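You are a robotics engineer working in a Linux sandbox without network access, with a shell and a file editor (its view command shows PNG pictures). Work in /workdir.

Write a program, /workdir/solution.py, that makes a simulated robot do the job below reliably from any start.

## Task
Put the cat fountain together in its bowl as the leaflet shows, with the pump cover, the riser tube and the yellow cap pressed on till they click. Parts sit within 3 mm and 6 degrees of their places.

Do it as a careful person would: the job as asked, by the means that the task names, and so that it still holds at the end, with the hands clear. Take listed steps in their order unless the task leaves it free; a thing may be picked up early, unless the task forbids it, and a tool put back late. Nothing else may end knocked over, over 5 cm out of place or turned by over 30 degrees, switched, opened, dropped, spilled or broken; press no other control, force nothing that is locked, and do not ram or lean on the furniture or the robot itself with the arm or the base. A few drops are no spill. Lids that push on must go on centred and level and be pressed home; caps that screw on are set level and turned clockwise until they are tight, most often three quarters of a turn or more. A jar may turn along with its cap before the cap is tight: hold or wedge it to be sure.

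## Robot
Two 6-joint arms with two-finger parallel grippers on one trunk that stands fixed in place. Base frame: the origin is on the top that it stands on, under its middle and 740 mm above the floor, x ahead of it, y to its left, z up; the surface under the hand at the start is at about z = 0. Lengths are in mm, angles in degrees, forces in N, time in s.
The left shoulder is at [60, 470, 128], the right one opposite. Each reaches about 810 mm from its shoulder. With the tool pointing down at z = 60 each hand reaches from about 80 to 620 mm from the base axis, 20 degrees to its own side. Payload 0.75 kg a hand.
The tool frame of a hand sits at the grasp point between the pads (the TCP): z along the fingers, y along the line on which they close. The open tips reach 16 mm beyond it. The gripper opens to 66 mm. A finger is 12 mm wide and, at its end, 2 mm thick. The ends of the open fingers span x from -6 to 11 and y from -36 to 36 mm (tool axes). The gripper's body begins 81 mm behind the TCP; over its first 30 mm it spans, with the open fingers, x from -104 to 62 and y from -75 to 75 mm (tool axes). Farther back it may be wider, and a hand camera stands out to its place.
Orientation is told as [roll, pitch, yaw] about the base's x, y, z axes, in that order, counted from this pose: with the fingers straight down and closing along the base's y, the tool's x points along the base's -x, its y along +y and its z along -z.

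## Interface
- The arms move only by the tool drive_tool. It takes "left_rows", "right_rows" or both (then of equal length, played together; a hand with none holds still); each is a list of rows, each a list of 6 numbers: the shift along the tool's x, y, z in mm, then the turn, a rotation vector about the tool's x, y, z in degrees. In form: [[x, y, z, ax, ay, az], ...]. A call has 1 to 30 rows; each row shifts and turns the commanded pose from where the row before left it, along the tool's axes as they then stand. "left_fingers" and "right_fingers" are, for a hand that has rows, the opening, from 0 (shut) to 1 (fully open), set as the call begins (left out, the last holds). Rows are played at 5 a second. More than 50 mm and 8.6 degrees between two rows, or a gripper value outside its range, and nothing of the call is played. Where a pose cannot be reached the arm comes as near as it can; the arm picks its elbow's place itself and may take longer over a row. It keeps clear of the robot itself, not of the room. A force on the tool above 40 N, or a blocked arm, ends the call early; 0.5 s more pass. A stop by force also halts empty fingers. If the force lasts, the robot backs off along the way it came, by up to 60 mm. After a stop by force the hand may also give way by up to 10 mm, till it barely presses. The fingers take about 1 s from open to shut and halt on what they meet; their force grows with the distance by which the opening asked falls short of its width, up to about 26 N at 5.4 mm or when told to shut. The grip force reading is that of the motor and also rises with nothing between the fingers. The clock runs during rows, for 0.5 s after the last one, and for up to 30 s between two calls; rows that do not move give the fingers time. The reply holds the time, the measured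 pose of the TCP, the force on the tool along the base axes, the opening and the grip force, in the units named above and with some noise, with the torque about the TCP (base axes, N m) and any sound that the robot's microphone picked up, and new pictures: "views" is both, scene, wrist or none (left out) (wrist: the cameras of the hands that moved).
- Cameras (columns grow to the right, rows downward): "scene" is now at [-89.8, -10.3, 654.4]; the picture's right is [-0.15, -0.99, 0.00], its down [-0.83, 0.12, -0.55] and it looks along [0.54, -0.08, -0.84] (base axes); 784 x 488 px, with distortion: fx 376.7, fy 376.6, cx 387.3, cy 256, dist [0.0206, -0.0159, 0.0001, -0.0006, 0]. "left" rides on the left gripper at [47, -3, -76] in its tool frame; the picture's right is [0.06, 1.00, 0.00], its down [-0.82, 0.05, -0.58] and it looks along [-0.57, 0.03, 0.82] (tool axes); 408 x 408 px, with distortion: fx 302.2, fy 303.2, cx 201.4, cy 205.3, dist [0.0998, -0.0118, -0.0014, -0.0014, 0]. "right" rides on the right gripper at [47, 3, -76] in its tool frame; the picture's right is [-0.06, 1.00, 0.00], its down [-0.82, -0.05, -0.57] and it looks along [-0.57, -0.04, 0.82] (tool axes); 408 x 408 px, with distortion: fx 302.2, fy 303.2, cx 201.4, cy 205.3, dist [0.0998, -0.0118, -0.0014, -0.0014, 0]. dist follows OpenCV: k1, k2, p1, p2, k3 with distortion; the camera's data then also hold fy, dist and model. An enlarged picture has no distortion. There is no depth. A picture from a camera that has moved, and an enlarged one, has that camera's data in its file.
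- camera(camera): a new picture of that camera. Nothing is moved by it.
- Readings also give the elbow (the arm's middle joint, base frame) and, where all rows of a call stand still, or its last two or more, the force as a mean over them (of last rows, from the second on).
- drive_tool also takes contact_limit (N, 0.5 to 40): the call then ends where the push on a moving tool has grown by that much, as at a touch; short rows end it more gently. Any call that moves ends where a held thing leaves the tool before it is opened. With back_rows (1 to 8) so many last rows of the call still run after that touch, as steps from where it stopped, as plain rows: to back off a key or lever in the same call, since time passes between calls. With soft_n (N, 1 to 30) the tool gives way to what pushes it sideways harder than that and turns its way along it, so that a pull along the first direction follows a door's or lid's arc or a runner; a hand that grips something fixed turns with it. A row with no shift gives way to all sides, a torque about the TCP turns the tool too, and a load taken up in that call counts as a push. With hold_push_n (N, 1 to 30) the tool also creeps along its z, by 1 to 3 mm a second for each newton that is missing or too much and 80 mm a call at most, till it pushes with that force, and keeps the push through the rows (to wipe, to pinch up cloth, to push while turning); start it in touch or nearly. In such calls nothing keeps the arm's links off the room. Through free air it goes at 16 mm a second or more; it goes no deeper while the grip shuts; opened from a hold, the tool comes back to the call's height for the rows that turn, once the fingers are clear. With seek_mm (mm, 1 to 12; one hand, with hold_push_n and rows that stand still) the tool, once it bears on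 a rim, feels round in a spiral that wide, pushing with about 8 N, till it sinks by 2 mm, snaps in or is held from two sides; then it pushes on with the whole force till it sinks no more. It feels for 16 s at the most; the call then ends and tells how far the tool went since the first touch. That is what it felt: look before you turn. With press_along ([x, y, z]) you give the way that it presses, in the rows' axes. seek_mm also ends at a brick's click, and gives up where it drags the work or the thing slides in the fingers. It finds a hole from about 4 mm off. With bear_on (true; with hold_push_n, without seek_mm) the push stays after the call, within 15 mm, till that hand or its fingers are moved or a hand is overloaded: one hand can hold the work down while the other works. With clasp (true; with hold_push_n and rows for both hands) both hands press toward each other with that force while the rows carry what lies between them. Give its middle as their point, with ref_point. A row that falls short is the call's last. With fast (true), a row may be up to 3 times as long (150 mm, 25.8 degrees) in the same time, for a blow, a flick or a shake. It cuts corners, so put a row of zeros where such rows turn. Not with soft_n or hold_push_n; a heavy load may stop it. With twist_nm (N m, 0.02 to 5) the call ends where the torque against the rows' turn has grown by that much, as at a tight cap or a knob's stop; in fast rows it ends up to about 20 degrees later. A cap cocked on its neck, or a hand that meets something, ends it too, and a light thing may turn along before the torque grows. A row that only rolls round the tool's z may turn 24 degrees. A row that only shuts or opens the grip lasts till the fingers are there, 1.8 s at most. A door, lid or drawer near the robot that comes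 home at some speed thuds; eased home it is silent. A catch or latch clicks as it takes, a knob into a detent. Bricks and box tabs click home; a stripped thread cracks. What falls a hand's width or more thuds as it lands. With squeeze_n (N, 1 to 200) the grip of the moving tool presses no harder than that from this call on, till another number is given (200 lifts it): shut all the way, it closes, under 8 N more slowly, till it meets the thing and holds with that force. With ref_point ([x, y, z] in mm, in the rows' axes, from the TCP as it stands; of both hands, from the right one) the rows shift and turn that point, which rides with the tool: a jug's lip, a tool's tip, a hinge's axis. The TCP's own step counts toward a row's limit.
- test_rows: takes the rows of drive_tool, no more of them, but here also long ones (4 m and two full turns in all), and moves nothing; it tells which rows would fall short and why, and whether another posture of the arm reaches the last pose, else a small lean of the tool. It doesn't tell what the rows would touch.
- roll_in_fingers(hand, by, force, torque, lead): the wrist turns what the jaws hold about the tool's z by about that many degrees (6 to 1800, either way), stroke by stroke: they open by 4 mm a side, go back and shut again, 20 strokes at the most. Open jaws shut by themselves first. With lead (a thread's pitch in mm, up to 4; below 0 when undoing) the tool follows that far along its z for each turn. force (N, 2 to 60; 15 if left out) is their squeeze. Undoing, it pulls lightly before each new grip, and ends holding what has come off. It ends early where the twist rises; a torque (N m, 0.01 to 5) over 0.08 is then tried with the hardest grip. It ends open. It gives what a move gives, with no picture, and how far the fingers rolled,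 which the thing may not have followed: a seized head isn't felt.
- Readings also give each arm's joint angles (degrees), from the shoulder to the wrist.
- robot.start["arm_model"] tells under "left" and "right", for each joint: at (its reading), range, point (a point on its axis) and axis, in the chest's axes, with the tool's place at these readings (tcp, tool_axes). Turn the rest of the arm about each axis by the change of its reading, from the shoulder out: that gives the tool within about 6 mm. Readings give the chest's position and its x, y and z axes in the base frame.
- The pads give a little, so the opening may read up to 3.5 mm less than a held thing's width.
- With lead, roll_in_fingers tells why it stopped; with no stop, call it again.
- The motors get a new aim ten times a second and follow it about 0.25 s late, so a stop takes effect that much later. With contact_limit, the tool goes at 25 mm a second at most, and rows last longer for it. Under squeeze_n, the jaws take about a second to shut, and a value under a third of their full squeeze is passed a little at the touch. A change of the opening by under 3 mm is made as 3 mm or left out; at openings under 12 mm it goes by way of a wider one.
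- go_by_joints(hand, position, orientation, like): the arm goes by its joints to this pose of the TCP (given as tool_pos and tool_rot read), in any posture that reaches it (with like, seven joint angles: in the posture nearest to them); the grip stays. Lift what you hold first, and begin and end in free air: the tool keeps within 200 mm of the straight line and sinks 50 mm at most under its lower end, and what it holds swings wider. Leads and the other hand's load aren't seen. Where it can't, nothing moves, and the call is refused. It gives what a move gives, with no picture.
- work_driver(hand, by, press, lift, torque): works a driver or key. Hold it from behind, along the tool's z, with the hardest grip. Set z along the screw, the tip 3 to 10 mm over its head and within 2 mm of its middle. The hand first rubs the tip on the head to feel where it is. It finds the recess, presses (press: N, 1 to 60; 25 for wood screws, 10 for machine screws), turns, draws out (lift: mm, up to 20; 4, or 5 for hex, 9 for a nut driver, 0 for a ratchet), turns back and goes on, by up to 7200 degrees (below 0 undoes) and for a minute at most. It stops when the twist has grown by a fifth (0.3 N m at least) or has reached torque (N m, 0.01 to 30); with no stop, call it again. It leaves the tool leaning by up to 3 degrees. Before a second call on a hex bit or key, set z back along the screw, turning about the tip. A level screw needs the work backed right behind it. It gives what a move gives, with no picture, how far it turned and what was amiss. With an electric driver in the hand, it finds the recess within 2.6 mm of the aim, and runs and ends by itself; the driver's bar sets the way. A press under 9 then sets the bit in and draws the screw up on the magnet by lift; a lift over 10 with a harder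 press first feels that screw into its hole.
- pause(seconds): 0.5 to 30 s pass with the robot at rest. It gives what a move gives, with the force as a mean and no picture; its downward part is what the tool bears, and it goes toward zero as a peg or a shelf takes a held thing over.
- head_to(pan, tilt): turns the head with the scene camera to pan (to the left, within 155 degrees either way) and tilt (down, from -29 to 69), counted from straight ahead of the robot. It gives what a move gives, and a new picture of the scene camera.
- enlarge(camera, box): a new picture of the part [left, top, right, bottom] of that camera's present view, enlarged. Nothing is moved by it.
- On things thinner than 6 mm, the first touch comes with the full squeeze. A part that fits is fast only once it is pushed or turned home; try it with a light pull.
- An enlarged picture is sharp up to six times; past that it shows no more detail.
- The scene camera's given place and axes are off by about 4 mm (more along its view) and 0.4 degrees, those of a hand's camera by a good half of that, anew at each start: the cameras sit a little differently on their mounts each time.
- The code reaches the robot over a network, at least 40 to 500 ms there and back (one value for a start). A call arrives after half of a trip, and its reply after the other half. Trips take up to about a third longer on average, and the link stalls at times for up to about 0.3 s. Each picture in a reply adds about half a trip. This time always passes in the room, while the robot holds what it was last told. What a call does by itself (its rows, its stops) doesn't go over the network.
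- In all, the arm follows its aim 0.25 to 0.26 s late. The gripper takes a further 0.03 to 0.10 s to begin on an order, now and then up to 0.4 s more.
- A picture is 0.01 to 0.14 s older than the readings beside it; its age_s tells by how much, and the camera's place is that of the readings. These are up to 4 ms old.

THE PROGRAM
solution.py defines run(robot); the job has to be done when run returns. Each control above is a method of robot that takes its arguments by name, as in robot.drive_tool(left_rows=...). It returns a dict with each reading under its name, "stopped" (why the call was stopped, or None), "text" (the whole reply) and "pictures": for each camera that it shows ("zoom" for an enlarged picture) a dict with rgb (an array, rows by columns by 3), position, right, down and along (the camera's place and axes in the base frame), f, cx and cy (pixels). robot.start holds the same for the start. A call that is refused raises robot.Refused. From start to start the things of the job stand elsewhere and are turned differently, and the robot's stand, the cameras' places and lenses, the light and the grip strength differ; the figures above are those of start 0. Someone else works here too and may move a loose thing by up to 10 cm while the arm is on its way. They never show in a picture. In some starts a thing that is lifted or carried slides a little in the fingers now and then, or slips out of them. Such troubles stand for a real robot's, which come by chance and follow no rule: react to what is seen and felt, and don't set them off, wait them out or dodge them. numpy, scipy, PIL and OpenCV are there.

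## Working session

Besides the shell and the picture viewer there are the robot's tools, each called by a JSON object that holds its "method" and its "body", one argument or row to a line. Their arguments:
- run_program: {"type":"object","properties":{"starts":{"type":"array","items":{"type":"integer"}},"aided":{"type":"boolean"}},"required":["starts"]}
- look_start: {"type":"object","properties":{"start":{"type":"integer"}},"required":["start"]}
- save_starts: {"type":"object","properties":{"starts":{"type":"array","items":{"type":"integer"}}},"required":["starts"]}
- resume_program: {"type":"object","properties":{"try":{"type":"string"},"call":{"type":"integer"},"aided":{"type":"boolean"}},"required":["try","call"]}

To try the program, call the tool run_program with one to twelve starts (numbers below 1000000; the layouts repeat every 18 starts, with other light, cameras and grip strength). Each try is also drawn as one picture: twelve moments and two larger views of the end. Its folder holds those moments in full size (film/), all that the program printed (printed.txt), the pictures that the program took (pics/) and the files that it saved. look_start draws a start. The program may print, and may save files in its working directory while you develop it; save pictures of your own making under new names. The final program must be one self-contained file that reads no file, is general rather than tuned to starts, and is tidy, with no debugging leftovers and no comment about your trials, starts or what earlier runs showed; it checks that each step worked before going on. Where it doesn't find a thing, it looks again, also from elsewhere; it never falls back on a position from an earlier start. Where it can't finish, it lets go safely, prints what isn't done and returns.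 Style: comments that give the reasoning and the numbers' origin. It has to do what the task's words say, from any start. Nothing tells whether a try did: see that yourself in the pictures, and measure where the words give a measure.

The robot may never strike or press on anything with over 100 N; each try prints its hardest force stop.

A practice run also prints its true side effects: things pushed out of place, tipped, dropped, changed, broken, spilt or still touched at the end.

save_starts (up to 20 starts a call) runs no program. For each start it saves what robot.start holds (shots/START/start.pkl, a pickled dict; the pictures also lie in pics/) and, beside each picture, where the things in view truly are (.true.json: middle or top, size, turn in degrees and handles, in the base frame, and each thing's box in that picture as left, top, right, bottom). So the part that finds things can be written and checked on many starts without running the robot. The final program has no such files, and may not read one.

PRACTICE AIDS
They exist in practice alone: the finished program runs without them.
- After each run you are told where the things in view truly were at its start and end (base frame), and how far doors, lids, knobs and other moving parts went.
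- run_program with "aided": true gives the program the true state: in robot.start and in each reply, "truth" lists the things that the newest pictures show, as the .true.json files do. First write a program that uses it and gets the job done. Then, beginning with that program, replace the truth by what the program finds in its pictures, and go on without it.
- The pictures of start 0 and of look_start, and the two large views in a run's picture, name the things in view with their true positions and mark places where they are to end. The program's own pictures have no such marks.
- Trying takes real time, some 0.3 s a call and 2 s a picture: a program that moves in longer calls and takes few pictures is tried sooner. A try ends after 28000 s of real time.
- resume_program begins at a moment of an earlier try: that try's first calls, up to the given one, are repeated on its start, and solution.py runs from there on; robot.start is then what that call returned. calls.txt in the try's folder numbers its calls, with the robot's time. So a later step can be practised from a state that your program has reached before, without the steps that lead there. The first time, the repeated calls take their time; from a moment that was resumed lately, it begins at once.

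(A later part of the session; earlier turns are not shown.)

```bash
cd /workdir/dev; cat m3_parts.py m4_arm.py
```

```text
# ----------------------------------------------------------------------------
# The parts. Sizes were measured on pictures of each part from above, aside and below.
# ----------------------------------------------------------------------------

def slab(outline, low, high):
    """The edges of a flat piece whose outline runs anticlockwise."""
    corners = np.array(outline, float)
    ends = list(zip(corners, np.roll(corners, -1, 0)))
    outward = [np.r_[unit((b - a)[::-1] * [1, -1]), 0] for a, b in ends]
    lines = []
    for k, ((a, b), out) in enumerate(zip(ends, outward)):
        lines += [((*a, high), (*b, high), out, UP), ((*a, low), (*b, low), out, -UP)]
        if np.cross(outward[k - 1], out)[2] > 0.7:
            lines.append(((*a, low), (*a, high), out, outward[k - 1]))
    return lines


def box(low, high):
    return slab([low[:2], (high[0], low[1]), high[:2], (low[0], high[1])], low[2], high[2])


def strokes(*points):
    """Edges on a face that looks up."""
    return [(a, b, UP, UP) for a, b in zip(points, points[1:])]


def around(lines, count):
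    return [np.array(line, float) @ yawed(360 / count * k).T for k in range(count) for line in lines]


def arc(radius, chord, count):
    """The part of a circle that lies beyond x = chord."""
    a = np.linspace(-1, 1, count) * np.arccos(chord / radius)
    return np.column_stack([np.cos(a), np.sin(a)]) * radius


class Part:
    """A kind of part.

    period: the turn after which it looks the same (0: round). The fingers take it at grip (x, and the
    tips' height), where it is width wide, with the tool's x at one of the headings grip_turns;
    under the tips it reaches up to floor. In the fountain its underside lies at the height seat,
    having first met another part at the height lead; the fingertips cannot get lower than stop.
    """

    def __init__(self, name, shape, colour, period=0, grip=None, width=0.0, grip_turns=(0,), floor=0.0,
                 seat=0.0, lead=0.0, stop=0.0, clicks=False):
        self.name, self.shape, self.colour, self.period = name, shape, np.array(colour, float), period
        self.grip, self.width, self.grip_turns, self.floor = grip, width, grip_turns, floor
        self.seat, self.lead, self.stop, self.clicks = seat, lead, stop, clicks

    def alike(self, pose):
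        """The poses in which the part looks as at this one."""
        return [pose @ Pose(R=yawed(angle)) for angle in range(0, 360, self.period or 15)]

    def grasp(self, angle, lean):
        """The tool's pose in the part's frame; it leans about the line on which the fingers close."""
        axes = yawed(angle) @ pitched(-lean) @ TOOL_DOWN
        # A leaning tip's lower corner, up to 8.5 mm from the pad's middle, has to clear the floor.
        tips = max(self.grip[1], self.floor + 1.5 + 8.5 * np.sin(np.radians(abs(lean))))
        depth = min(5.0, (self.shape.height - tips) / 2)
        return Pose([self.grip[0], 0, tips + depth * axes[2, 2] ** 2], axes) @ Pose([-PAD, 0, depth * -axes[2, 2] - TIP])


BOWL = Part("bowl", Shape(
    [(0, 0), (74, 0), (78, 3), (86, 72), (80, 72), (79, 44), (73, 44), (72, 14), (66, 8), (31, 8), (31, 15), (26, 15),
     (24, 12), (24, 8), (0, 8)],
    circles=[(86, 72), (80, 72), (72, 14), (66, 8), (31, 15), (26, 15)]), (90, 170, 175))
PUMP = Part("pump", Shape(
    [(0, 0), (21.5, 0), (23, 1.8), (23, 18.7), (13.4, 18.7), (13.4, 21.2), (12.4, 22), (12.2, 18.8), (7.8, 18.8),
     (6.5, 17.6), (6.5, 7), (0, 7)],
    circles=[(23, 1.8), (23, 18.7), (12.3, 22), (7.8, 18.8), (6.5, 17.6)], sides=[((23, 1.8), (23, 18.7))]),
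    (45, 48, 48), grip=(0, 9), width=46, floor=7, seat=8, lead=15, stop=15)
IMPELLER = Part("impeller", Shape(
    [(0, 0), (5, 0), (6, 1.2), (6, 12.6), (3.8, 12.6), (3.8, 22), (0, 22)],
    circles=[(6, 1.2), (6, 12.6), (3.8, 22)], sides=[((6, 1.2), (6, 12.6))],
    lines=around(box((3.8, -0.95, 12.6), (10.4, 0.95, 21.5)), 4),
    blocks=[((-10.4, -0.95, 12.6), (10.4, 0.95, 21.5)), ((-0.95, -10.4, 12.6), (0.95, 10.4, 21.5))]),
    (210, 215, 210), 90, grip=(0, 10), width=21, seat=14.5, lead=27, stop=30)
COVER = Part("pump cover", Shape(
    [(14.6, 0), (23, 0), (23, 13), (22, 14), (4.7, 14), (4.7, 21.5), (3.4, 24), (0, 24), (0, 11), (13.6, 11), (13.6, 1)],
    circles=[(23, 0), (23, 13), (22, 14), (4.7, 14), (3.4, 24)], sides=[((23, 0), (23, 13)), ((4.7, 14), (4.7, 21.5))]),
    (150, 165, 170), grip=(0, 2.5), width=46, seat=26.4, lead=31, stop=26, clicks=True)
# Foam goes oval in a grip across it, so the sleeve is taken by its wall.
SLEEVE = Part("foam sleeve", Shape(
    [(25, 0), (29.5, 0), (29.5, 26), (23.75, 26), (23.75, 2)],
    circles=[(29.5, 0), (29.5, 26), (23.75, 26), (23.75, 2)], sides=[((29.5, 0), (29.5, 26))]),
    (55, 100, 175), grip=(26.6, 13), width=5.8, grip_turns=(90, 270), seat=15, lead=40.4, stop=41)
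RISER = Part("riser tube", Shape(
    [(5.9, 0), (7.3, 0), (7.3, 74), (6.2, 76), (5, 76), (5, 1)],
    circles=[(7.3, 0), (7.3, 74), (5, 76)], sides=[((7.3, 0), (7.3, 74))]),
    (225, 225, 218), grip=(0, 50), width=14.6, seat=40.4, lead=50.4, clicks=True)
CARRIER = Part("filter carrier", Shape(
    [(10, 0), (77.5, 0), (79, 1.5), (79, 16), (76.5, 16), (76.5, 2.5), (14, 2.5), (14, 22), (8, 22), (8, 2)],
    circles=[(79, 1.5), (79, 16), (76.5, 16), (76.5, 2.5), (14, 22), (7.9, 22)], sides=[((14, 2.5), (14, 22))],
    lines=around(box((14, -1.6, 2.5), (76.5, 1.6, 12.4)), 2), blocks=[((-76.5, -1.6, 2.5), (76.5, 1.6, 12.4))]),
    (215, 220, 212), 180, grip=(0, 6), width=28, grip_turns=(0, 20, -20, 40, -40), floor=2.5,
    seat=44, lead=116.4)
TAB = ((41.2, -12.7, 8), (48.8, 12.7, 18.9))
CARTRIDGE = Part("filter cartridge", Shape(
    [], lines=slab(np.vstack([arc(73.5, 3, 19), arc(17, 3, 7)[::-1]]), 0, 7.7) + box(*TAB), blocks=[TAB]),
    (110, 118, 115), 360, grip=(45, 9.8), width=8, grip_turns=(90, 270), floor=8, seat=46.7, lead=60)
DISH = Part("drinking dish", Shape(
    [(10, 2), (77, 0), (79, 6), (85, 6), (85, 7.2), (14, 7.5), (14, 22), (8, 22), (8, 4)],
    circles=[(85, 7.2), (76.7, 7.2), (14, 22), (7.9, 22)], sides=[((14, 9), (14, 22))],
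    lines=around(strokes((55, -1.5, 7.6), (69, -1.5, 7.2)) + strokes((55, 1.5, 7.6), (69, 1.5, 7.2)), 12)),
    (135, 148, 138), 30, grip=(0, 10.5), width=28, grip_turns=(0, 15), floor=8.5, seat=66, lead=116.4)
PETAL = [(12, 4.7, 5.1), (19.6, 8.3, 4.3), (22.9, 7.7, 4), (26.6, 3.4, 3.6)]
FLOWER = Part("flower", Shape(
    [(10, 0), (12, 0), (12, 18), (8, 18), (8, 2)], circles=[(12, 18), (8, 18)], sides=[((12, 6), (12, 18))],
    lines=around(strokes(*PETAL, (27.7, 0, 3.5), *[(x, -y, z) for x, y, z in PETAL[::-1]]), 6)),
    (220, 150, 180), 60, grip=(0, 7), width=24, grip_turns=(0, 15, 30, 45), floor=5.2, seat=88, lead=116.4)
CAP = Part("yellow cap", Shape(
    [(8.5, 0), (11.5, 0), (11.5, 12), (8, 15.5), (0, 15.5), (0, 8), (7.4, 8), (7.4, 1)],
    circles=[(11.5, 0), (11.5, 12), (8, 15.5)], sides=[((11.5, 0), (11.5, 12))]),
    (230, 205, 45), grip=(0, 2), width=23, seat=108.3, lead=116.4, stop=106, clicks=True)
# The leaflet's board leans back by 30 degrees from its front edge.
LEAFLET = Part("leaflet", Shape(
    [], lines=strokes((0, -210, 3), (153, -210, 265), (153, 210, 265), (0, 210, 3), (0, -210, 3))), (225, 230, 222), 360)
# The riser stands on a peg of the holder, 26 mm from its middle.
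HOLDER = Part("holder", Shape([], lines=box((-29, -22, 0), (81, 22, 12))), (200, 165, 95), 360)


# ----------------------------------------------------------------------------
# The arms
# ----------------------------------------------------------------------------

# Link lengths, from arm_model with all joints turned back to zero.
ELBOW = np.array([59.55, 0.0, 300.0])
FOREARM, HAND = 300.0, 199.8
OPEN = 66.0             # full opening of the fingers
TIP = 16.0              # the tips reach this far beyond the TCP
PAD = 2.5               # middle of the pads along the tool's x: the tips span x from -6 to 11
# Rough masses (kg) along the upper arm, forearm and hand; only the sag that they give is used.
UPPER_MASS, FORE_MASSES, HAND_MASS = (0.79, 0.7), ((0.32, 0.35), (0.41, 0.85)), (0.67, 0.475)
# Measured by moving each joint to and fro: it rests SAG degrees per N m of weight beyond its
# command, and friction holds it STICK degrees short (at the shoulder more under load).
SAG = np.array([0.0, 0.172, 0.155, 0.0, 0.0, 0.0])
STICK = np.array([0.26, 0.07, 0.45, 0.1, 0.08, 0.22])
STICK_LOADED = np.array([0.0, 0.095, 0.0, 0.0, 0.0, 0.0])
STIFFNESS = np.array([43.0, 265.0, 227.0, 10.0, 37.0, 10.0])        # N m a radian, from pushing on the table


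class Trouble(Exception):
    """A step did not go as it should."""


class Arm:
    """One arm. Poses are true ones: the joint readings' offsets are taken out once they are known."""

    def __init__(self, rig, hand):
        self.rig, self.hand = rig, hand
        model = rig.reply["arm_model"][hand]
        self.shoulder = np.add(rig.reply["chest position"], model["point"][1]).round()
        self.side = 1 if hand == "right" else -1
        self.offsets = np.zeros(6)          # true joint angles less their readings
        self.command, self.command_known = self.read_pose(rig.reply), False
        self.q = self.solve(self.command)   # joint readings
        self.mounts = []                    # the camera in the tool's frame, as told
        self.mount_error = np.zeros(6)
        self.calibrated = False
        self.width = OPEN
        self.take(rig.reply)

    # Kinematics

    def chain(self, q):
        """The tool's pose for these joint angles, and each joint's axis and place."""
        waist = yawed(self.side * q[0])
        upper = waist @ pitched(q[1])
        fore = upper @ pitched(q[2])
        rolled = fore @ yawed(self.side * q[3])
        hand = rolled @ pitched(q[4])
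        elbow = self.shoulder + upper @ ELBOW
        wrist = elbow + fore[:, 2] * FOREARM
        axes = np.array([self.side * UP, waist[:, 1], waist[:, 1], self.side * fore[:, 2], rolled[:, 1], self.side * hand[:, 2]])
        places = np.array([self.shoulder, self.shoulder, elbow, wrist, wrist, wrist])
        return Pose(wrist + hand[:, 2] * HAND, hand @ yawed(self.side * q[5])), axes, places

    def solve(self, pose):
        """Joint angles for a pose of the tool, elbow up. Beyond reach the arm is just stretched."""
        wrist = pose.p - HAND * pose.R[:, 2] - self.shoulder
        upper, crank = norm(ELBOW), np.arctan2(ELBOW[0], ELBOW[2])
        bend = np.arccos(np.clip((wrist @ wrist - upper ** 2 - FOREARM ** 2) / (2 * upper * FOREARM), -1, 1))
        lift = (np.arctan2(norm(wrist[:2]), wrist[2]) - crank
                - np.arctan2(FOREARM * np.sin(bend), upper + FOREARM * np.cos(bend)))
        waist, lift, bend = heading(wrist), np.degrees(lift), np.degrees(bend + crank)
        m = (yawed(waist) @ pitched(lift + bend)).T @ pose.R
        roll, pitch, spin = np.degrees([np.arctan2(m[1, 2], m[0, 2]), np.arccos(np.clip(m[2, 2], -1, 1)),
                                        np.arctan2(m[2, 1], -m[2, 0])])
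        return np.array([self.side * waist, lift, bend, self.side * roll, pitch, self.side * spin])

    def ease(self, pose):
        """Degrees that the tightest joint has to spare at this pose.

        The limits lie a little inside the joints' ranges, and keep the elbow and wrist from
        getting straight, where small moves of the tool take large ones of the joints.
        """
        q = self.solve(pose)
        return float(np.minimum(q - [-150, -95, 30, -80, 15, -165], [150, 65, 172, 80, 120, 165] - q).min())

    def lever(self, q, point):
        """Millimetres that the point moves for a degree of each joint (3 by 6)."""
        _, axes, places = self.chain(q)
        return np.radians(np.cross(axes, point - places)).T

    def aim(self, q, way):
        """The command under which the joints come to rest at q, each moving its way (-1 to 1)."""
        tool, axes, (_, shoulder, elbow, wrist, _, _) = self.chain(q)
        beyond = [(m, elbow + (wrist - elbow) * at) for m, at in FORE_MASSES]
        beyond.append((HAND_MASS[0], wrist + (tool.p - wrist) * HAND_MASS[1]))
        upper = (UPPER_MASS[0], shoulder + (elbow - shoulder) * UPPER_MASS[1])
        load = np.zeros(6)
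        for j, place, masses in ((1, shoulder, beyond + [upper]), (2, elbow, beyond)):
            load[j] = sum(m * axes[j] @ np.cross(at - place, -9.81e-3 * UP) for m, at in masses)
        return q - SAG * load + way * (STICK + STICK_LOADED * np.abs(load))

    # Readings

    def read_pose(self, reply):
        axes = Rotation.from_euler("xyz", reply[self.hand + "_tool_rot"], degrees=True).as_matrix()
        return Pose(reply[self.hand + "_tool_pos"], axes @ TOOL_DOWN)

    def take(self, reply):
        pose = self.read_pose(reply)
        self.q = self.solve(pose)
        self.width = reply[self.hand + "_gripper_width"]
        self.force = np.array(reply[self.hand + "_wrist_force"])
        if self.hand in reply.get("pictures", {}):
            self.mounts.append(pose.inv() @ camera_pose(reply["pictures"][self.hand]))

    @property
    def pose(self):
        return self.chain(self.q + self.offsets)[0]

    @property
    def told_mount(self):
        return Pose(np.mean([m.p for m in self.mounts], 0), Rotation.from_matrix([m.R for m in self.mounts]).mean().as_matrix())

    @property
    def mount(self):
        return self.told_mount.nudged(self.mount_error)

    def view(self, picture):
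        """The hand camera's picture, at its true pose and with the fingers marked as hidden."""
        view = View(picture)
        self.q = view.joints = self.solve(view.pose @ self.told_mount.inv())
        view.tool = self.pose
        view.pose = view.tool @ self.mount
        # A finger's outline (x, z, thickness) as this camera shows it, a little enlarged.
        outline = [(-1.5, 16.5, 2.5), (10, 16.5, 2.5), (-12, -46, 20), (21, -32, 16), (36, -60, 22)]
        for side in (-1, 1):
            corners = [(x, side * (self.width / 2 + y), z) for x, z, thick in outline for y in (0, thick)]
            view.hide(view.tool(corners), view.f * (0.016 if self.calibrated else 0.06))
        return view

    def look(self, points=None, margin=10.0):
        """A picture, enlarged to these points and margin mm around them."""
        if points is None:
            return self.view(self.rig.robot.camera(camera=self.hand)["pictures"][self.hand])
        return self.view(self.rig.enlarged(self.hand, self.pose @ self.mount, points, margin))

    # Moves

    def play(self, commands, width=None, **options):
        """Sends the arm through these joint commands, one to a row."""
        rows = []
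        for q in commands:
            goal = self.chain(q)[0]
            step = goal.minus(self.command)
            pieces = int(max(norm(step[:3]) / 48, norm(step[3:]) / 8.3)) + 1      # a row's limits
            for _ in range(pieces):
                back = self.command.R.T
                rows.append(np.r_[back @ step[:3], back @ step[3:]] / pieces)
                self.command = self.command.nudged(step / pieces)
        if width is not None:
            options[self.hand + "_fingers"] = float(np.clip(width / OPEN, 0, 1))
        views = options.pop("views", "none")
        for k in range(0, len(rows), 30):
            options[self.hand + "_rows"] = [row.tolist() for row in rows[k:k + 30]]
            reply = self.rig.call("drive_tool", views=views if k + 30 >= len(rows) else "none", **options)
            if reply["stopped"]:
                self.command, self.command_known = self.chain(self.aim(self.q, 0.0))[0], False
                raise Trouble(f"the {self.hand} arm was stopped: {reply['stopped']}")
        return reply

    def follow(self, path, **options):
        """Leads the joints through the readings in path, each commanded ahead by its friction."""
        path = np.array([self.q] + list(path))
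        way, commands = np.zeros(6), []
        for k in range(1, len(path)):
            change = path[min(k + 1, len(path) - 1)] - path[k - 1]
            way = np.where(np.abs(change) > 0.03, np.sign(change), way)
            commands.append(self.aim(path[k], way))
        # Two rows to catch up. Then the commands go to the middle of the friction's band, where
        # the joints do not creep.
        return self.play(commands + commands[-1:] * 2 + [self.aim(path[-1], 0.0)], **options)

    def move(self, *goals, speed=150.0, **options):
        """Straight lines through the goals, gently started and ended."""
        poses = [self.pose, *goals]
        steps = [b.minus(a) for a, b in zip(poses, goals)]
        spins = np.diff([self.solve(pose)[5] for pose in poses])
        times = np.cumsum([0.0] + [max(norm(step[:3]) / speed, max(norm(step[3:]), abs(spin)) / 28.0, 1e-3)
                                   for step, spin in zip(steps, spins)])
        shares = np.linspace(0, 1, int(times[-1] * 5 * 1.3) + 2)[1:]
        path = []
        for at in np.interp(shares - 0.3 * np.sin(2 * np.pi * shares) / (2 * np.pi), times / times[-1], range(len(poses))):
            k = min(int(at), len(steps) - 1)
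            path.append(self.solve(poses[k].nudged(steps[k] * (at - k))) - self.offsets)
        return self.follow(path, **options)

    def jump(self, goal):
        """Goes there by the joints. Rows count from the command, which only this makes known."""
        q = self.aim(self.solve(goal) - self.offsets, 0.0)
        command = self.chain(q)[0]
        angles = Rotation.from_matrix(command.R @ TOOL_DOWN).as_euler("xyz", degrees=True)
        self.rig.call("go_by_joints", hand=self.hand, position=command.p.tolist(), orientation=angles.tolist(),
                      like=np.insert(q, 2, 0.0).tolist())
        self.command, self.command_known = command, True

    def admits(self, *goals):
        """Whether the robot lets the arm go through these poses, which it does not near its own body."""
        rows, last = [], self.command
        for goal in goals:
            goal = self.chain(self.aim(self.solve(goal) - self.offsets, 0.0))[0]
            step = goal.minus(last)
            rows.append(np.r_[last.R.T @ step[:3], last.R.T @ step[3:]].tolist())
            last = goal
        return "fall short" not in self.rig.robot.test_rows(**{self.hand + "_rows": rows})["text"]

    def line_up(self, point, goal, within=0.4):
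        """Turns the wrist till a dip of the shoulder will take a point (tool frame) to goal.

        Waist and elbow move in jerks of a millimetre or two, so they are left standing. The wrist
        follows small commands with some scatter, so it may need a few goes. Returns the miss.
        """
        command, extra = self.solve(self.command), np.zeros(2)
        for attempt in range(13):
            lever = self.lever(self.q + self.offsets, self.pose(point))[:, [1, 3, 4]]
            step = np.linalg.solve(lever, goal - self.pose(point))[1:]
            miss = step * np.linalg.norm(lever[:, 1:], axis=0)
            off = np.abs(miss) > within + 0.03 * attempt
            if not off.any() or attempt == 12:
                return norm(miss)
            before = self.q[3:5]
            command[3:5] = np.where(off, before + step + np.sign(step) * (0.06 + extra), before)
            self.play([command] * 2)
            extra = np.where(off & (np.abs(self.q[3:5] - before) < 0.07), extra + 0.06, 0.0)

    def dip(self, depth):
        """Lowers the tool by the shoulder alone, so that it stays lined up."""
        command, q = self.solve(self.command), self.q.copy()
        rate = self.lever(q + self.offsets, self.pose.p)[2, 1]
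        commands = []
        for share in (0.0, 0.35, 0.7, 1.0, 1.0):
            command[1] = self.aim(q - np.eye(6)[1] * share * depth / rate, 1.0)[1]
            commands.append(command.copy())
        return self.play(commands)

    def press(self, point, force):
        """Bears straight down on a point with about this force, and lets up again."""
        q = self.q.copy()
        torque = -np.degrees(self.lever(q + self.offsets, point)[2]) * force / 1000
        rest = self.aim(q, 0.0)
        push = self.aim(q, np.clip(torque, -1, 1)) - rest + np.degrees(torque / STIFFNESS)
        reply = self.play([rest + push * share for share in (0.25, 0.45, 0.6, 0.75, 0.9, 1, 1, 1)])
        deepest = self.q.copy()
        self.play([self.aim(deepest, 0.0) + push * share for share in (0.6, 0.3, 0.0)])
        return reply

    def fingers(self, width, **options):
        """Sets the opening, and waits for the fingers: they take about 1 s for the whole way."""
        self.play([self.solve(self.command)] * 5, width=width, **options)

    def facing(self, point, lean=0.0, roll=0.0):
        """Tool axes at point: the tips lean away from the shoulder; roll 0 has the camera on its side."""
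        return yawed(heading(point - self.shoulder)) @ pitched(-lean) @ yawed(roll) @ TOOL_DOWN


class Rig:
    """The robot, with its latest readings."""

    def __init__(self, robot):
        self.robot, self.reply = robot, robot.start
        self.lenses = {name: (p["f"], np.array([p["cx"], p["cy"]]), np.array(p["rgb"].shape[1::-1]))
                       for name, p in robot.start["pictures"].items()}
        self.arms = [Arm(self, "right"), Arm(self, "left")]

    def call(self, name, **arguments):
        self.reply = getattr(self.robot, name)(**arguments)
        for arm in self.arms:
            arm.take(self.reply)
        return self.reply

    def enlarged(self, camera, pose, points, margin):
        f, centre, size = self.lenses[camera]
        d = pose.inv()(np.reshape(points, (-1, 3)))
        uv = centre + f * d[:, :2] / np.maximum(d[:, 2:], 20.0)
        low, high = np.clip(uv.min(0), 0, size), np.clip(uv.max(0), 0, size)
        # The box has the picture's shape, and is enlarged six times at most.
        part = np.clip(((high - low + 2 * margin * f / max(d[:, 2].mean(), 20.0)) / size).max(), 1 / 6, 1.0)
        corner = np.clip((low + high - size * part) / 2, 0, size * (1 - part))
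        box = np.r_[corner, corner + size * part].round().astype(int).tolist()
        return self.robot.enlarge(camera=camera, box=box)["pictures"]["zoom"]
```

```bash
cd /workdir/dev; cat m5_cal.py m6_plan.py
```

```text
# ----------------------------------------------------------------------------
# Calibration
# ----------------------------------------------------------------------------

def adjust(arms, sightings, rough):
    """Fits joint offsets and camera mounts so that all sightings show one level bowl on the table.

    A sighting is (arm, joint readings, the bowl in the camera's frame). Returns the bowl's place
    and each sighting's miss in mm.
    """
    middle = BOWL.shape.middle
    mounts = {arm: arm.told_mount for arm in arms}

    def misses(x):
        out = []
        for arm, q, seen in sightings:
            own = x[3 + 12 * arms.index(arm):][:12]
            bowl = arm.chain(q + own[:6])[0] @ mounts[arm].nudged(own[6:]) @ seen
            # A sighting is good to about 0.2 mm and 0.1 degrees.
            out.append(np.r_[(bowl(middle) - middle - x[:3]) / 0.2, np.degrees(bowl.R[:2, 2]) / 0.1])
        return np.array(out)

    # What the robot's description allows: some degrees at the joints, some mm at the cameras.
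    start = np.r_[rough, np.zeros(12 * len(arms))]
    allowed = np.r_[6, 6, 0.3, np.tile([2, 1, 1, 3, 3, 3, 3, 2, 4, 0.3, 0.3, 0.3], len(arms))]
    x = least_squares(lambda x: np.r_[misses(x).ravel(), (x - start) / allowed], start, loss="soft_l1", x_scale=allowed).x
    for k, arm in enumerate(arms):
        arm.offsets, arm.mount_error = x[3 + 12 * k:9 + 12 * k], x[9 + 12 * k:15 + 12 * k]
    return x[:3], 0.2 * np.linalg.norm(misses(x)[:, :3], axis=1)


def sight_bowl(arm, view, place, sure):
    """The bowl near place, in a picture of a hand whose pose is as yet unsure by some degrees."""
    along = unit(place - view.pose.p)
    tilts, depths = ((0,), (-4, 0, 4)) if sure else ((-5, -2.5, 0, 2.5, 5), (-12, -6, 0, 6, 12))
    middle = BOWL.shape.middle
    guesses = [Pose(place + middle + along * d, turn([a, b, 0])) @ Pose(-middle) for a in tilts for b in tilts for d in depths]
    return locate(view, BOWL.shape, guesses, 15 if sure else 35, spread_of(10, 10, 3, 0.1), level=False, tries=6)


# Lean, sideways lean, roll and distance from the bowl for the calibration's pictures: the leans
# tell the camera's height on the hand, the rolls its place across, the distances the elbow's offset.
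CALIBRATION_VIEWS = [(5, 0, 0, 230), (20, 10, 25, 190), (0, 10, 70, 210), (-8, 0, 30, 170),
                     (22, -8, 0, 260), (0, -10, -70, 210), (18, -10, -35, 180), (-8, 0, 0, 180)]


def calibration_pose(arm, place, lean, sideways, roll, distance):
    for more in range(0, 40, 3):
        axes = turn(unit((place - arm.shoulder) * [1, 1, 0]) * sideways) @ arm.facing(place, lean + more, roll)
        camera = Pose(R=axes) @ arm.mount
        pose = Pose(place + UP * 40 - camera.p - camera.R[:, 2] * distance, axes)
        pose.p[2] = max(pose.p[2], 135.0)
        if arm.ease(pose) > 3:
            return pose
    return None


def calibrate(rig, place):
    sightings = []
    for arm in rig.arms:
        for spec in CALIBRATION_VIEWS:
            pose = calibration_pose(arm, place, *spec)
            if pose is None:
                continue
            view = arm.view(arm.move(pose, views="wrist")["pictures"][arm.hand])
            fit = sight_bowl(arm, view, place, arm.calibrated)
            if fit.share > 0.55:
                sightings.append((arm, view.joints, view.pose.inv() @ fit.pose))
                place, misses = adjust(rig.arms, sightings, place)
                arm.calibrated = sum(s[0] is arm for s in sightings) >= 4
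        arm.move(Pose(arm.shoulder + [240, 0, 110], TOOL_DOWN), speed=200)
    note("cal", place, round(misses.max(), 1), len(misses), *[a.offsets for a in rig.arms])
    return place


# ----------------------------------------------------------------------------
# Planning
# ----------------------------------------------------------------------------

class Thing:
    """A part and where it is."""

    def __init__(self, part, pose):
        self.part, self.pose = part, pose

    @property
    def solid(self):
        return self.part.shape, self.pose


class Relief:
    """A map of how high things reach over the table, each grown sideways by 8 mm."""
    CELL, CORNER = 4.0, np.array([-300.0, -900.0])

    def __init__(self, things):
        self.heights = np.zeros((300, 450), np.float32)
        # The robot's trunk with its foot, and the arms' bases.
        for x, y, radius, top in ((0, 0, 50, 12), (0, 0, 28, 700), (60, 470, 92, 60), (60, -470, 92, 60)):
            self.cover(ring(radius) + [x, y, 0], top)
        for thing in things:
            pose = thing.pose
            if thing.part is BOWL:
                for a, b in zip(ring(83), np.roll(ring(83), 1, 0)):
                    self.cover(pose([a * 0.96, b * 0.96, b * 1.04, a * 1.04]), BOWL.shape.height)
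                self.cover(pose(ring(80)), 15)
            elif thing.part is LEAFLET:
                for x in range(0, 190, 10):
                    self.cover(pose([(x, -210, 0), (x, 210, 0), (x + 10, 210, 0), (x + 10, -210, 0)]), min(1.73 * (x + 10), 265))
            elif thing.part is HOLDER:
                self.cover(pose(HOLDER.shape.corners), 12)
                self.cover(pose(ring(5)), 28)
            else:
                corners = pose(thing.part.shape.corners)
                self.cover(corners, corners[:, 2].max())
        self.heights = cv2.dilate(self.heights, cv2.getStructuringElement(cv2.MORPH_ELLIPSE, (5, 5)))

    def cells(self, points):
        return np.clip(np.round((points[..., :2] - self.CORNER) / self.CELL).astype(np.int32), 0, np.array(self.heights.shape) - 1)

    def cover(self, points, top):
        layer = np.zeros_like(self.heights)
        cv2.fillConvexPoly(layer, cv2.convexHull(self.cells(points)[:, ::-1].astype(np.int32)), float(top))
        np.maximum(self.heights, layer, out=self.heights)

    def under(self, points):
        i, j = np.moveaxis(self.cells(points), -1, 0)
        return self.heights[i, j]

    def clearance(self, points):
        return float((points[:, 2] - self.under(points)).min())


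def ring(radius):
    a = np.radians(np.arange(0, 360, 15))
    return radius * np.column_stack([np.cos(a), np.sin(a), 0 * a])


def finger_points(width):
    return np.array([(x, side * (width / 2 + y), z) for side in (-1, 1)
                     for xs, y, z in (((-6, 11), 2, TIP), ((-9, 16), 11, -12)) for x in xs])


def hand_points(width):
    """Points on the hand above the fingers' ends: their roots, the camera, the body and the wrist."""
    roots = [(x, side * (width / 2 + 22), -48) for x in (-14, 10, 34) for side in (-1, 1)]
    camera = [(x, y, -60) for x in (33, 62) for y in (-20, 0, 20)]
    body = [(x, y, -81) for x in np.linspace(-104, 62, 9) for y in np.linspace(-75, 75, 8)]
    wrist = [(x, y, z) for x in (-60, 60) for y in (-40, 0, 40) for z in (-140, -200)]
    return np.array(roots + camera + body + wrist)


def underside(shape):
    """Points over a part's underside, close enough that the riser cannot pass between them."""
    hull = cv2.convexHull(shape.corners[:, :2].astype(np.float32))
    grid = np.arange(-80.0, 81.0, 16.0)
    return np.vstack([shape.corners] + [(x, y, 0) for x in grid for y in grid if cv2.pointPolygonTest(hull, (x, y), False) > 0])


def travel(arm, goal, things, load=np.zeros((0, 3)), **options):
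    """Takes the hand and its load (points in the tool's frame) to goal, over or round the things."""
    if not arm.command_known:
        arm.move(arm.pose.raised(30), speed=60)
        arm.jump(arm.pose)
    relief = Relief(things)
    points = np.vstack([hand_points(arm.width), finger_points(arm.width), load])
    start = arm.pose
    ends = np.array([arm.solve(start), arm.solve(goal)])
    outs = np.array([start.p, goal.p]) - arm.shoulder
    polar = np.array([(norm(out[:2]), heading(out), out[2]) for out in outs])
    shares = np.linspace(0, 1, int(max(norm(goal.p - start.p) / 14, np.abs(ends[1] - ends[0]).max() / 5)) + 3)
    routes = []
    # The hand swings round its shoulder; drawn in or pushed out on the way it may get by lower.
    for bulge in (0, -60, 60, -120, -200):
        poses = []
        for share in shares:
            radius, azimuth, height = polar[0] + (polar[1] - polar[0]) * share
            place = arm.shoulder + yawed(azimuth) @ [radius + bulge * np.sin(np.pi * share), 0, height]
            poses.append(Pose(place, arm.chain(ends[0] + (ends[1] - ends[0]) * share)[0].R))
        needs = np.array([max(0.0, 12.0 - relief.clearance(pose(points))) for pose in poses])
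        # The hand is up two poses (about 25 mm) ahead of each obstacle, and climbs 20 mm a pose.
        apart = np.abs(np.arange(len(poses))[:, None] - np.arange(len(poses)))
        lifts = np.maximum((needs - 20.0 * np.maximum(apart - 2, 0)).max(1), 0.0)
        poses = [pose.raised(lift) for pose, lift in zip(poses, lifts)]
        routes.append((lifts.max() + 0.3 * abs(bulge) + 100.0 * max(0.0, -min(arm.ease(pose) for pose in poses)), poses, lifts))
        if routes[-1][0] < 18:
            break
    _, poses, lifts = min(routes, key=lambda route: route[0])
    if lifts[0] > 3:
        arm.move(poses[0], speed=100)
    if lifts[-1] > 3:
        arm.move(*poses[1:])
        return arm.move(goal, speed=80, **options)
    return arm.move(*poses[1:], **options)


def park(arm, things):
    """Takes the hand in front of its shoulder, out of the scene camera's way."""
    home = Pose(arm.shoulder + [240, 0, 110], TOOL_DOWN)
    if norm(arm.pose.p - home.p) > 15:
        travel(arm, home, things)


class Plan:
    """A transfer: arm takes the part at source with its tool at grasp (part's frame), and sets it at goal."""

    def __init__(self, cost, arm, grasp, source, goal):
        self.cost, self.arm, self.grasp, self.source, self.goal = cost, arm, grasp, source, goal


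def awkwardness(arm, tool, rise, relief, points):
    """How ill a pose of the tool suits the arm, which also has to reach rise mm above it."""
    above = tool.raised(rise)
    if arm.ease(above) < 1 or arm.ease(tool) < 1:
        return np.inf
    room = relief.clearance(tool(points))
    if room < 3:
        return np.inf
    q = arm.solve(tool)
    # A nearly straight elbow steers badly; a rolled wrist only costs time.
    return 0.5 * max(0.0, 55 - arm.solve(above)[2]) + 0.6 * max(0.0, 15 - room) + 0.15 * abs(q[3]) + 0.04 * abs(q[5])


def transfers(arms, thing, goals, rise, others):
    """The ways to bring thing to any of the goals, coming down on it from rise mm above; the best first."""
    part, relief = thing.part, Relief(others)
    points = hand_points(part.width + 12)
    # The fingers' ends may be close to the table, but not to other things.
    with_fingers = np.vstack([hand_points(opening(part)), finger_points(opening(part)) - [0, 0, 12]])
    plans = []
    for lean in (0, 5, -5, 10, -10, 15, -15, 20, -20, 25, -25, 30, 35, 40):
        if len(plans) > 40 and 0.5 * abs(lean) > min(plan.cost for plan in plans) + 8:
            break
        for arm in arms:
            if max(norm((pose.p - arm.shoulder)[:2]) for pose in (thing.pose, goals[0])) > 650 + 3.5 * abs(lean):
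                continue
            for angle in part.grip_turns:
                grasp = part.grasp(angle, lean)
                last, goal = min(((awkwardness(arm, goal @ grasp, rise, relief, points), goal) for goal in goals), key=lambda c: c[0])
                if last < np.inf:
                    for source in part.alike(thing.pose):
                        first = awkwardness(arm, source @ grasp, 70, relief, with_fingers)
                        if first < np.inf:
                            plans.append(Plan(0.5 * abs(lean) + 0.05 * abs(wrap(angle, 90)) + 0.5 * first + last, arm, grasp, source, goal))
    return sorted(plans, key=lambda plan: plan.cost)


def opening(part):
    return min(part.width + 22, OPEN)


def allowed(plan):
    """Asks the robot about picks near its trunk or the arm's base."""
    arm, tool = plan.arm, plan.source @ plan.grasp
    if norm(tool.p[:2]) > 230 and norm((tool.p - arm.shoulder)[:2]) > 230:
        return True
    out = unit((tool.p - arm.shoulder) * [1, 1, 0])
    before = Pose(arm.shoulder + 260 * out + UP * 80, tool.R)
    # Each pose is tried 4 mm to the worse, for the survey is not exact.
    worse = -4 * (unit(tool.p * [1, 1, 0]) if norm(tool.p[:2]) < 230 else out)
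    return arm.admits(before, tool.raised(60).shifted(worse), tool.shifted(worse))
```

```bash
cd /workdir/dev; cat m8_job.py e8.py dbg.py log.py mk.sh
```

```text
# ----------------------------------------------------------------------------
# The job
# ----------------------------------------------------------------------------

# The leaflet's order, and for each part the one in the fountain by which it is lined up.
STEPS = [(PUMP, BOWL), (IMPELLER, PUMP), (COVER, PUMP), (SLEEVE, COVER), (RISER, COVER), (CARRIER, RISER),
         (CARTRIDGE, CARRIER), (CARTRIDGE, CARRIER), (DISH, RISER), (FLOWER, RISER), (CAP, RISER)]


def measure(arm, part, guesses, spread, span, others=(), depths=(0,), held=False):
    """Fits a part to a close picture of the arm's camera."""
    view = arm.look(np.vstack([guess(part.shape.corners) for guess in guesses]), span + 2)
    along = unit(guesses[0].p - view.pose.p)
    guesses = [guess.shifted(along * depth) for guess in guesses for depth in depths]
    shapes = [part.shape.squashed(share, part.grip[0]) for share in np.arange(0.4, 1.0, 0.025)] if held and part is SLEEVE else [part.shape]
    if not part.period:
        spread[5, 5] = 1e-4
    fits = [locate(view, shape, guesses, span, spread, [other.solid for other in others], level=False) for shape in shapes]
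    if len(fits) > 1:
        return locate(view, shapes[np.argmax([f.share for f in fits])], guesses, span, spread, level=False)
    return fits[0]


def turned(pose, angles):
    return [pose @ Pose(R=yawed(angle)) for angle in angles]


class Job:
    def __init__(self, robot):
        self.rig = Rig(robot)
        self.loose = []         # things on the table
        self.built = []         # the bowl, and the parts that are in it

    @property
    def things(self):
        return self.loose + self.built

    def last(self, part):
        return [thing for thing in self.built if thing.part is part][-1]

    def seats(self, part, under):
        """The poses that are right for the part, which is lined up by the thing under."""
        place = np.r_[under.pose([0, 0, under.part.shape.height])[:2], under.pose.p[2] + part.seat - under.part.seat]
        if part is CARTRIDGE:
            # Half a millimetre out from the rib leaves it the same play all round.
            sides = [Pose(place, yawed(under.pose.yaw + angle)) @ Pose([0.6, 0, 0]) for angle in (90, 270)]
            taken = [thing.pose.yaw for thing in self.built if thing.part is CARTRIDGE]
            return [side for side in sides if all(abs(wrap(side.yaw - yaw)) > 90 for yaw in taken)]
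        if part in (DISH, FLOWER):
            # As on the leaflet, the slots are in line with the rib and the petals with the slots.
            yaw = self.last(CARRIER if part is DISH else DISH).pose.yaw
            return turned(Pose(place), yaw + np.arange(0, 360, 30))
        return turned(Pose(place), range(0, 360, 15))

    def plan(self, thing, goals, rise):
        others = [other for other in self.things if other is not thing]
        return next(filter(allowed, transfers(self.rig.arms, thing, goals, rise, others)[:60]), None)

    def go(self, arm, goal, load=np.zeros((0, 3)), **options):
        for other in self.rig.arms:
            if other is not arm:
                park(other, self.things)
        travel(arm, goal, self.things, load, **options)
        arm.jump(goal)

    def sight(self, plan, part, under):
        """Measures the thing under the part's seat, from where the hand will be with the part."""
        arm = plan.arm
        self.go(arm, (plan.goal @ plan.grasp).raised(part.lead - part.seat + 20), width=OPEN)
        others = [thing for thing in self.built if thing is not under]
        fit = measure(arm, under.part, turned(under.pose, (0, -1.5, 1.5) if under.part.period else (0,)),
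                      spread_of(3, 2, 0.7, 2), 5, others, depths=(-2.5, 0, 2.5))
        note("sight", under.part.name, fit, under.pose)
        if fit.share < 0.35:
            raise Trouble(f"the {under.part.name} is not where it was")
        under.pose = fit.pose
        return min(self.seats(part, under), key=lambda seat: abs(wrap(seat.yaw - plan.goal.yaw)))

    def pick(self, plan, thing):
        """Takes the thing and lifts it; returns its pose in the tool's frame."""
        arm, part, pose = plan.arm, thing.part, plan.source
        clear = part.shape.height - part.grip[1] + 12
        self.go(arm, (pose @ plan.grasp).raised(clear + 35), width=OPEN)
        for span, height in ((14, clear), (4, 0)):
            angles = (0,) if not part.period else (0, -3, 3, -6, 6) if height else (0,)
            fit = measure(arm, part, turned(pose, angles), spread_of(5, 4, 0.7, 4), span, depths=(-4, 0, 4) if height else (0,))
            note("pick", part.name, fit, pose)
            if fit.share < 0.35:
                self.loose.remove(thing)
                raise Trouble(f"the {part.name} is not where it was")
            pose = thing.pose = fit.pose.upright()
            tool = pose @ plan.grasp
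            if height:
                arm.move(tool.raised(height), speed=80, width=opening(part))
        arm.move(tool.raised(4), speed=40)
        arm.line_up(np.zeros(3), tool.p, within=0.8)
        arm.dip(arm.pose.p[2] - tool.p[2])
        note("at grip", arm.pose.minus(tool))
        self.loose.remove(thing)
        arm.fingers(0)
        note("width", arm.width, part.width)
        if abs(arm.width + 1 - part.width) > 4:
            raise Trouble(f"the fingers missed the {part.name}")
        held = arm.pose.inv() @ pose
        held.p[1] -= held([part.grip[0], 0, part.grip[1]])[1]
        arm.move(arm.pose.raised(25), speed=50)
        return self.hold(arm, part, held)

    def hold(self, arm, part, held):
        """Measures how the part sits in the fingers now: it may have slid down in them."""
        pose = arm.pose @ held
        fit = measure(arm, part, [pose.shifted(-UP * slide) for slide in (0, 3, 6, -3)], spread_of(2, 3, 2, 2), 3, held=True)
        note("hold", part.name, fit, pose)
        if fit.share < 0.3:
            raise Trouble(f"the {part.name} does not sit in the fingers")
        return arm.pose.inv() @ fit.pose

    def insert(self, arm, part, held, seat):
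        lead = part.lead - part.seat
        self.go(arm, (seat @ held.inv()).raised(lead + 20), held(underside(part.shape)))
        held = self.hold(arm, part, held)
        tool = seat @ held.inv()
        arm.move(tool.raised(lead + 5), speed=30)
        miss = arm.line_up(held([part.grip[0] if part is CARTRIDGE else 0, 0, 0]), seat([part.grip[0] if part is CARTRIDGE else 0, 0, lead]))
        above = (arm.pose @ held).p[2] - seat.p[2] - lead
        arm.dip(above + min(3, lead))
        note("lined up", round(miss, 2), round(above, 1), (arm.pose @ held).minus(seat.raised(lead)))
        tips = tool(finger_points(part.width))[:, 2].min() - (seat.p[2] - part.seat)
        short = max(0.0, part.stop + 1 - tips)
        arm.move(tool.raised(short - (0 if short else 2)), speed=25)
        note("down", round(short, 1), (arm.pose @ held).minus(seat), arm.force)
        held = self.hold(arm, part, held)
        note("down", (arm.pose @ held).minus(seat))
        if part.clicks:
            for force in (10, 17, 24, 30):
                reply = arm.press(arm.pose(held.p), force)
                note("press", force, reply[arm.hand + "_mean force"], (arm.pose @ held).minus(seat), sound(reply))
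                if sound(reply):
                    break
        arm.fingers(min(part.width + 10, OPEN))
        arm.move(arm.pose.raised(35), speed=50)
        arm.fingers(OPEN)
        fit = measure(arm, part, [seat.raised(up) for up in (0, 3, 6)], spread_of(2, 3, 2, 3), 3, self.built)
        note("check", part.name, fit, seat)
        self.built.append(Thing(part, fit.pose))

    def add(self, part, under):
        seats = self.seats(part, self.last(under))
        rise = max(part.lead + 20, 130 if self.built[-1].part not in (BOWL, PUMP, IMPELLER, COVER, SLEEVE) else 87) - part.seat
        options = [(self.plan(thing, seats, rise), thing) for thing in self.loose if thing.part is part]
        plan, thing = max(options, key=lambda option: option[0].cost if option[0] else -1)
        if plan is None:
            raise Trouble(f"no plan for the {part.name}")
        note("PLAN", part.name, plan.arm.hand, round(plan.cost), round(180 - plan.grasp.tilt), plan.arm.solve(plan.source @ plan.grasp).round(), plan.arm.solve(plan.goal @ plan.grasp).round())
        seat = self.sight(plan, part, self.last(under))
        held = self.pick(plan, thing)
        self.insert(plan.arm, part, held, seat)


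def sound(reply):
    return [line for line in reply["text"].split("\n") if "sound" in line or "click" in line or "heard" in line]




def run(robot):
    robot=ROBOT[0]=Log(robot)
    try:
        job=Job(robot); rig=job.rig
        for a in rig.arms: a.jump(Pose(a.shoulder+[240,0,110],TOOL_DOWN))
        T=true_things(rig.call('head_to',pan=0,tilt=55)['truth'])
        job.built=[t for t in T if t.part is BOWL]; job.loose=[t for t in T if t.part is not BOWL]
        job.built[0].pose=Pose(calibrate(rig,job.built[0].pose.p+[3,-3,0]))
        for part,under in STEPS:
            for attempt in range(4):
                try: job.add(part,under); break
                except Trouble as t:
                    print('TROUBLE',part.name,t,sound(rig.reply))
                    if attempt==3 or 'no plan' in str(t): raise
                    for a in rig.arms:
                        if a.width<60: a.fingers(min(OPEN,a.width+25)); a.move(a.pose.raised(40),speed=50)
                        park(a,job.things)
                    tr=rig.call('head_to',pan=0,tilt=55)['truth']
                    print([{k:v for k,v in t.items() if k in('centre','foot_top_z','size','yaw','tilt','up')} for t in tr if NAMES[t['name']] is part])
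                    job.loose=[t for t in true_things(tr) if t.part is not BOWL and norm((t.pose.p-job.built[0].pose.p)[:2])>60]
                    if not any(t.part is part for t in job.loose) or any(t['tilt']>10 for t in tr if NAMES[t['name']] is part): raise
        for a in rig.arms: park(a,job.things)
    except Trouble as t: print('END',t)
    finally: robot.save(); dump()
DBG=[]; ROBOT=[None]
_locate=locate
def locate(view,shape,guesses,span,spread,others=(),**kw):
    f=_locate(view,shape,guesses,span,spread,others,**kw); LAST[:]=[view,shape,f,others]; return f
LAST=[]
def note(*a):
    out=[]
    for k,x in enumerate(a):
        if isinstance(x,Fit):
            ref=a[k+1] if k+1<len(a) and isinstance(a[k+1],Pose) else x.pose
            out.append('%.2f/%d'%(x.share,x.count)+' d'+str(np.round(x.pose.minus(ref),1)))
            if LAST:
                view,shape,f,others=LAST; im=view.rgb.copy(); im[view.hidden>0]=im[view.hidden>0]*0.7+[0,0,60]
                for u in view.project(x.pose(visible_edges(view,shape,x.pose,others,7.)[0])): cv2.circle(im,tuple(np.round(u*16).astype(int)),18,(255,0,0),-1,cv2.LINE_AA,4)
                im=cv2.resize(im,(300,300),interpolation=cv2.INTER_AREA); t='%d %s %.2f'%(ROBOT[0].n,a[0],x.share)
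                cv2.putText(im,t,(3,14),0,0.5,(255,255,255),3); cv2.putText(im,t,(3,14),0,0.5,(200,0,0),1); DBG.append(im)
        elif isinstance(x,Pose): pass
        elif isinstance(x,np.ndarray): out.append(str(np.round(x,1)))
        else: out.append(str(x))
    open('notes.txt','a').write('%d %s\n'%(ROBOT[0].n,' '.join(' '.join(out).split())))
def dump():
    for p in range(0,len(DBG),24):
        ims=DBG[p:p+24]; ims+= [ims[0]*0]*(-len(ims)%6)
        cv2.imwrite('fits%d.jpg'%(p//24),np.vstack([np.hstack(ims[r:r+6]) for r in range(0,len(ims),6)])[...,::-1])
NAMES={'fountain bowl':BOWL,'fountain pump':PUMP,'impeller':IMPELLER,'foam sleeve':SLEEVE,'filter carrier':CARRIER,'filter cartridge':CARTRIDGE,'drinking dish':DISH,'fountain flower':FLOWER,'pump cover':COVER,'riser tube':RISER,'bubbler cap':CAP,'drying holder':HOLDER,'leaflet':LEAFLET}
def true_things(T):
    out=[]
    for t in T:
        p=NAMES[t['name']]; c=np.array([*t['centre'][:2],t['foot_top_z'][0]]); pose=Pose(c,yawed(t['yaw']))
        if p is CARTRIDGE: pose=pose@Pose(R=yawed(90))@Pose([-38.2,0,0])
        if p is HOLDER: pose=pose@Pose([-26,0,0])
        if p is LEAFLET: pose=pose@Pose(R=yawed(90))@Pose([-96.5,0,0])
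        out.append(Thing(p,pose))
    return out
_print=print
def print(*a):
    _print(ROBOT[0].n,*a); _print(ROBOT[0].n,'>>>',*a,file=open('notes.txt','a'))
import pickle
np.set_printoptions(suppress=True,precision=2,linewidth=200)
class Log:
    def __init__(s,robot):
        s.robot=robot; s.start=robot.start; s.Refused=robot.Refused; s.log=[('start',{},s.strip(robot.start))]; s.n=0
    def strip(s,r):
        r=dict(r); r['pictures']={k:{a:b for a,b in p.items() if a!='rgb'} for k,p in r.get('pictures',{}).items()}; return r
    def __getattr__(s,name):
        def f(**kw):
            s.n+=1
            try: r=getattr(s.robot,name)(**kw)
            except s.Refused as e:
                s.log.append((name,kw,{'refused':str(e)})); raise
            s.log.append((name,kw,s.strip(r))); return r
        return f
    def save(s): pickle.dump(s.log,open('log.pkl','wb'))
#!/bin/bash
cd /workdir/dev; cat m[0-9]_*.py log.py dbg.py "$@" > ../solution.py; python3 -m py_compile ../solution.py
```

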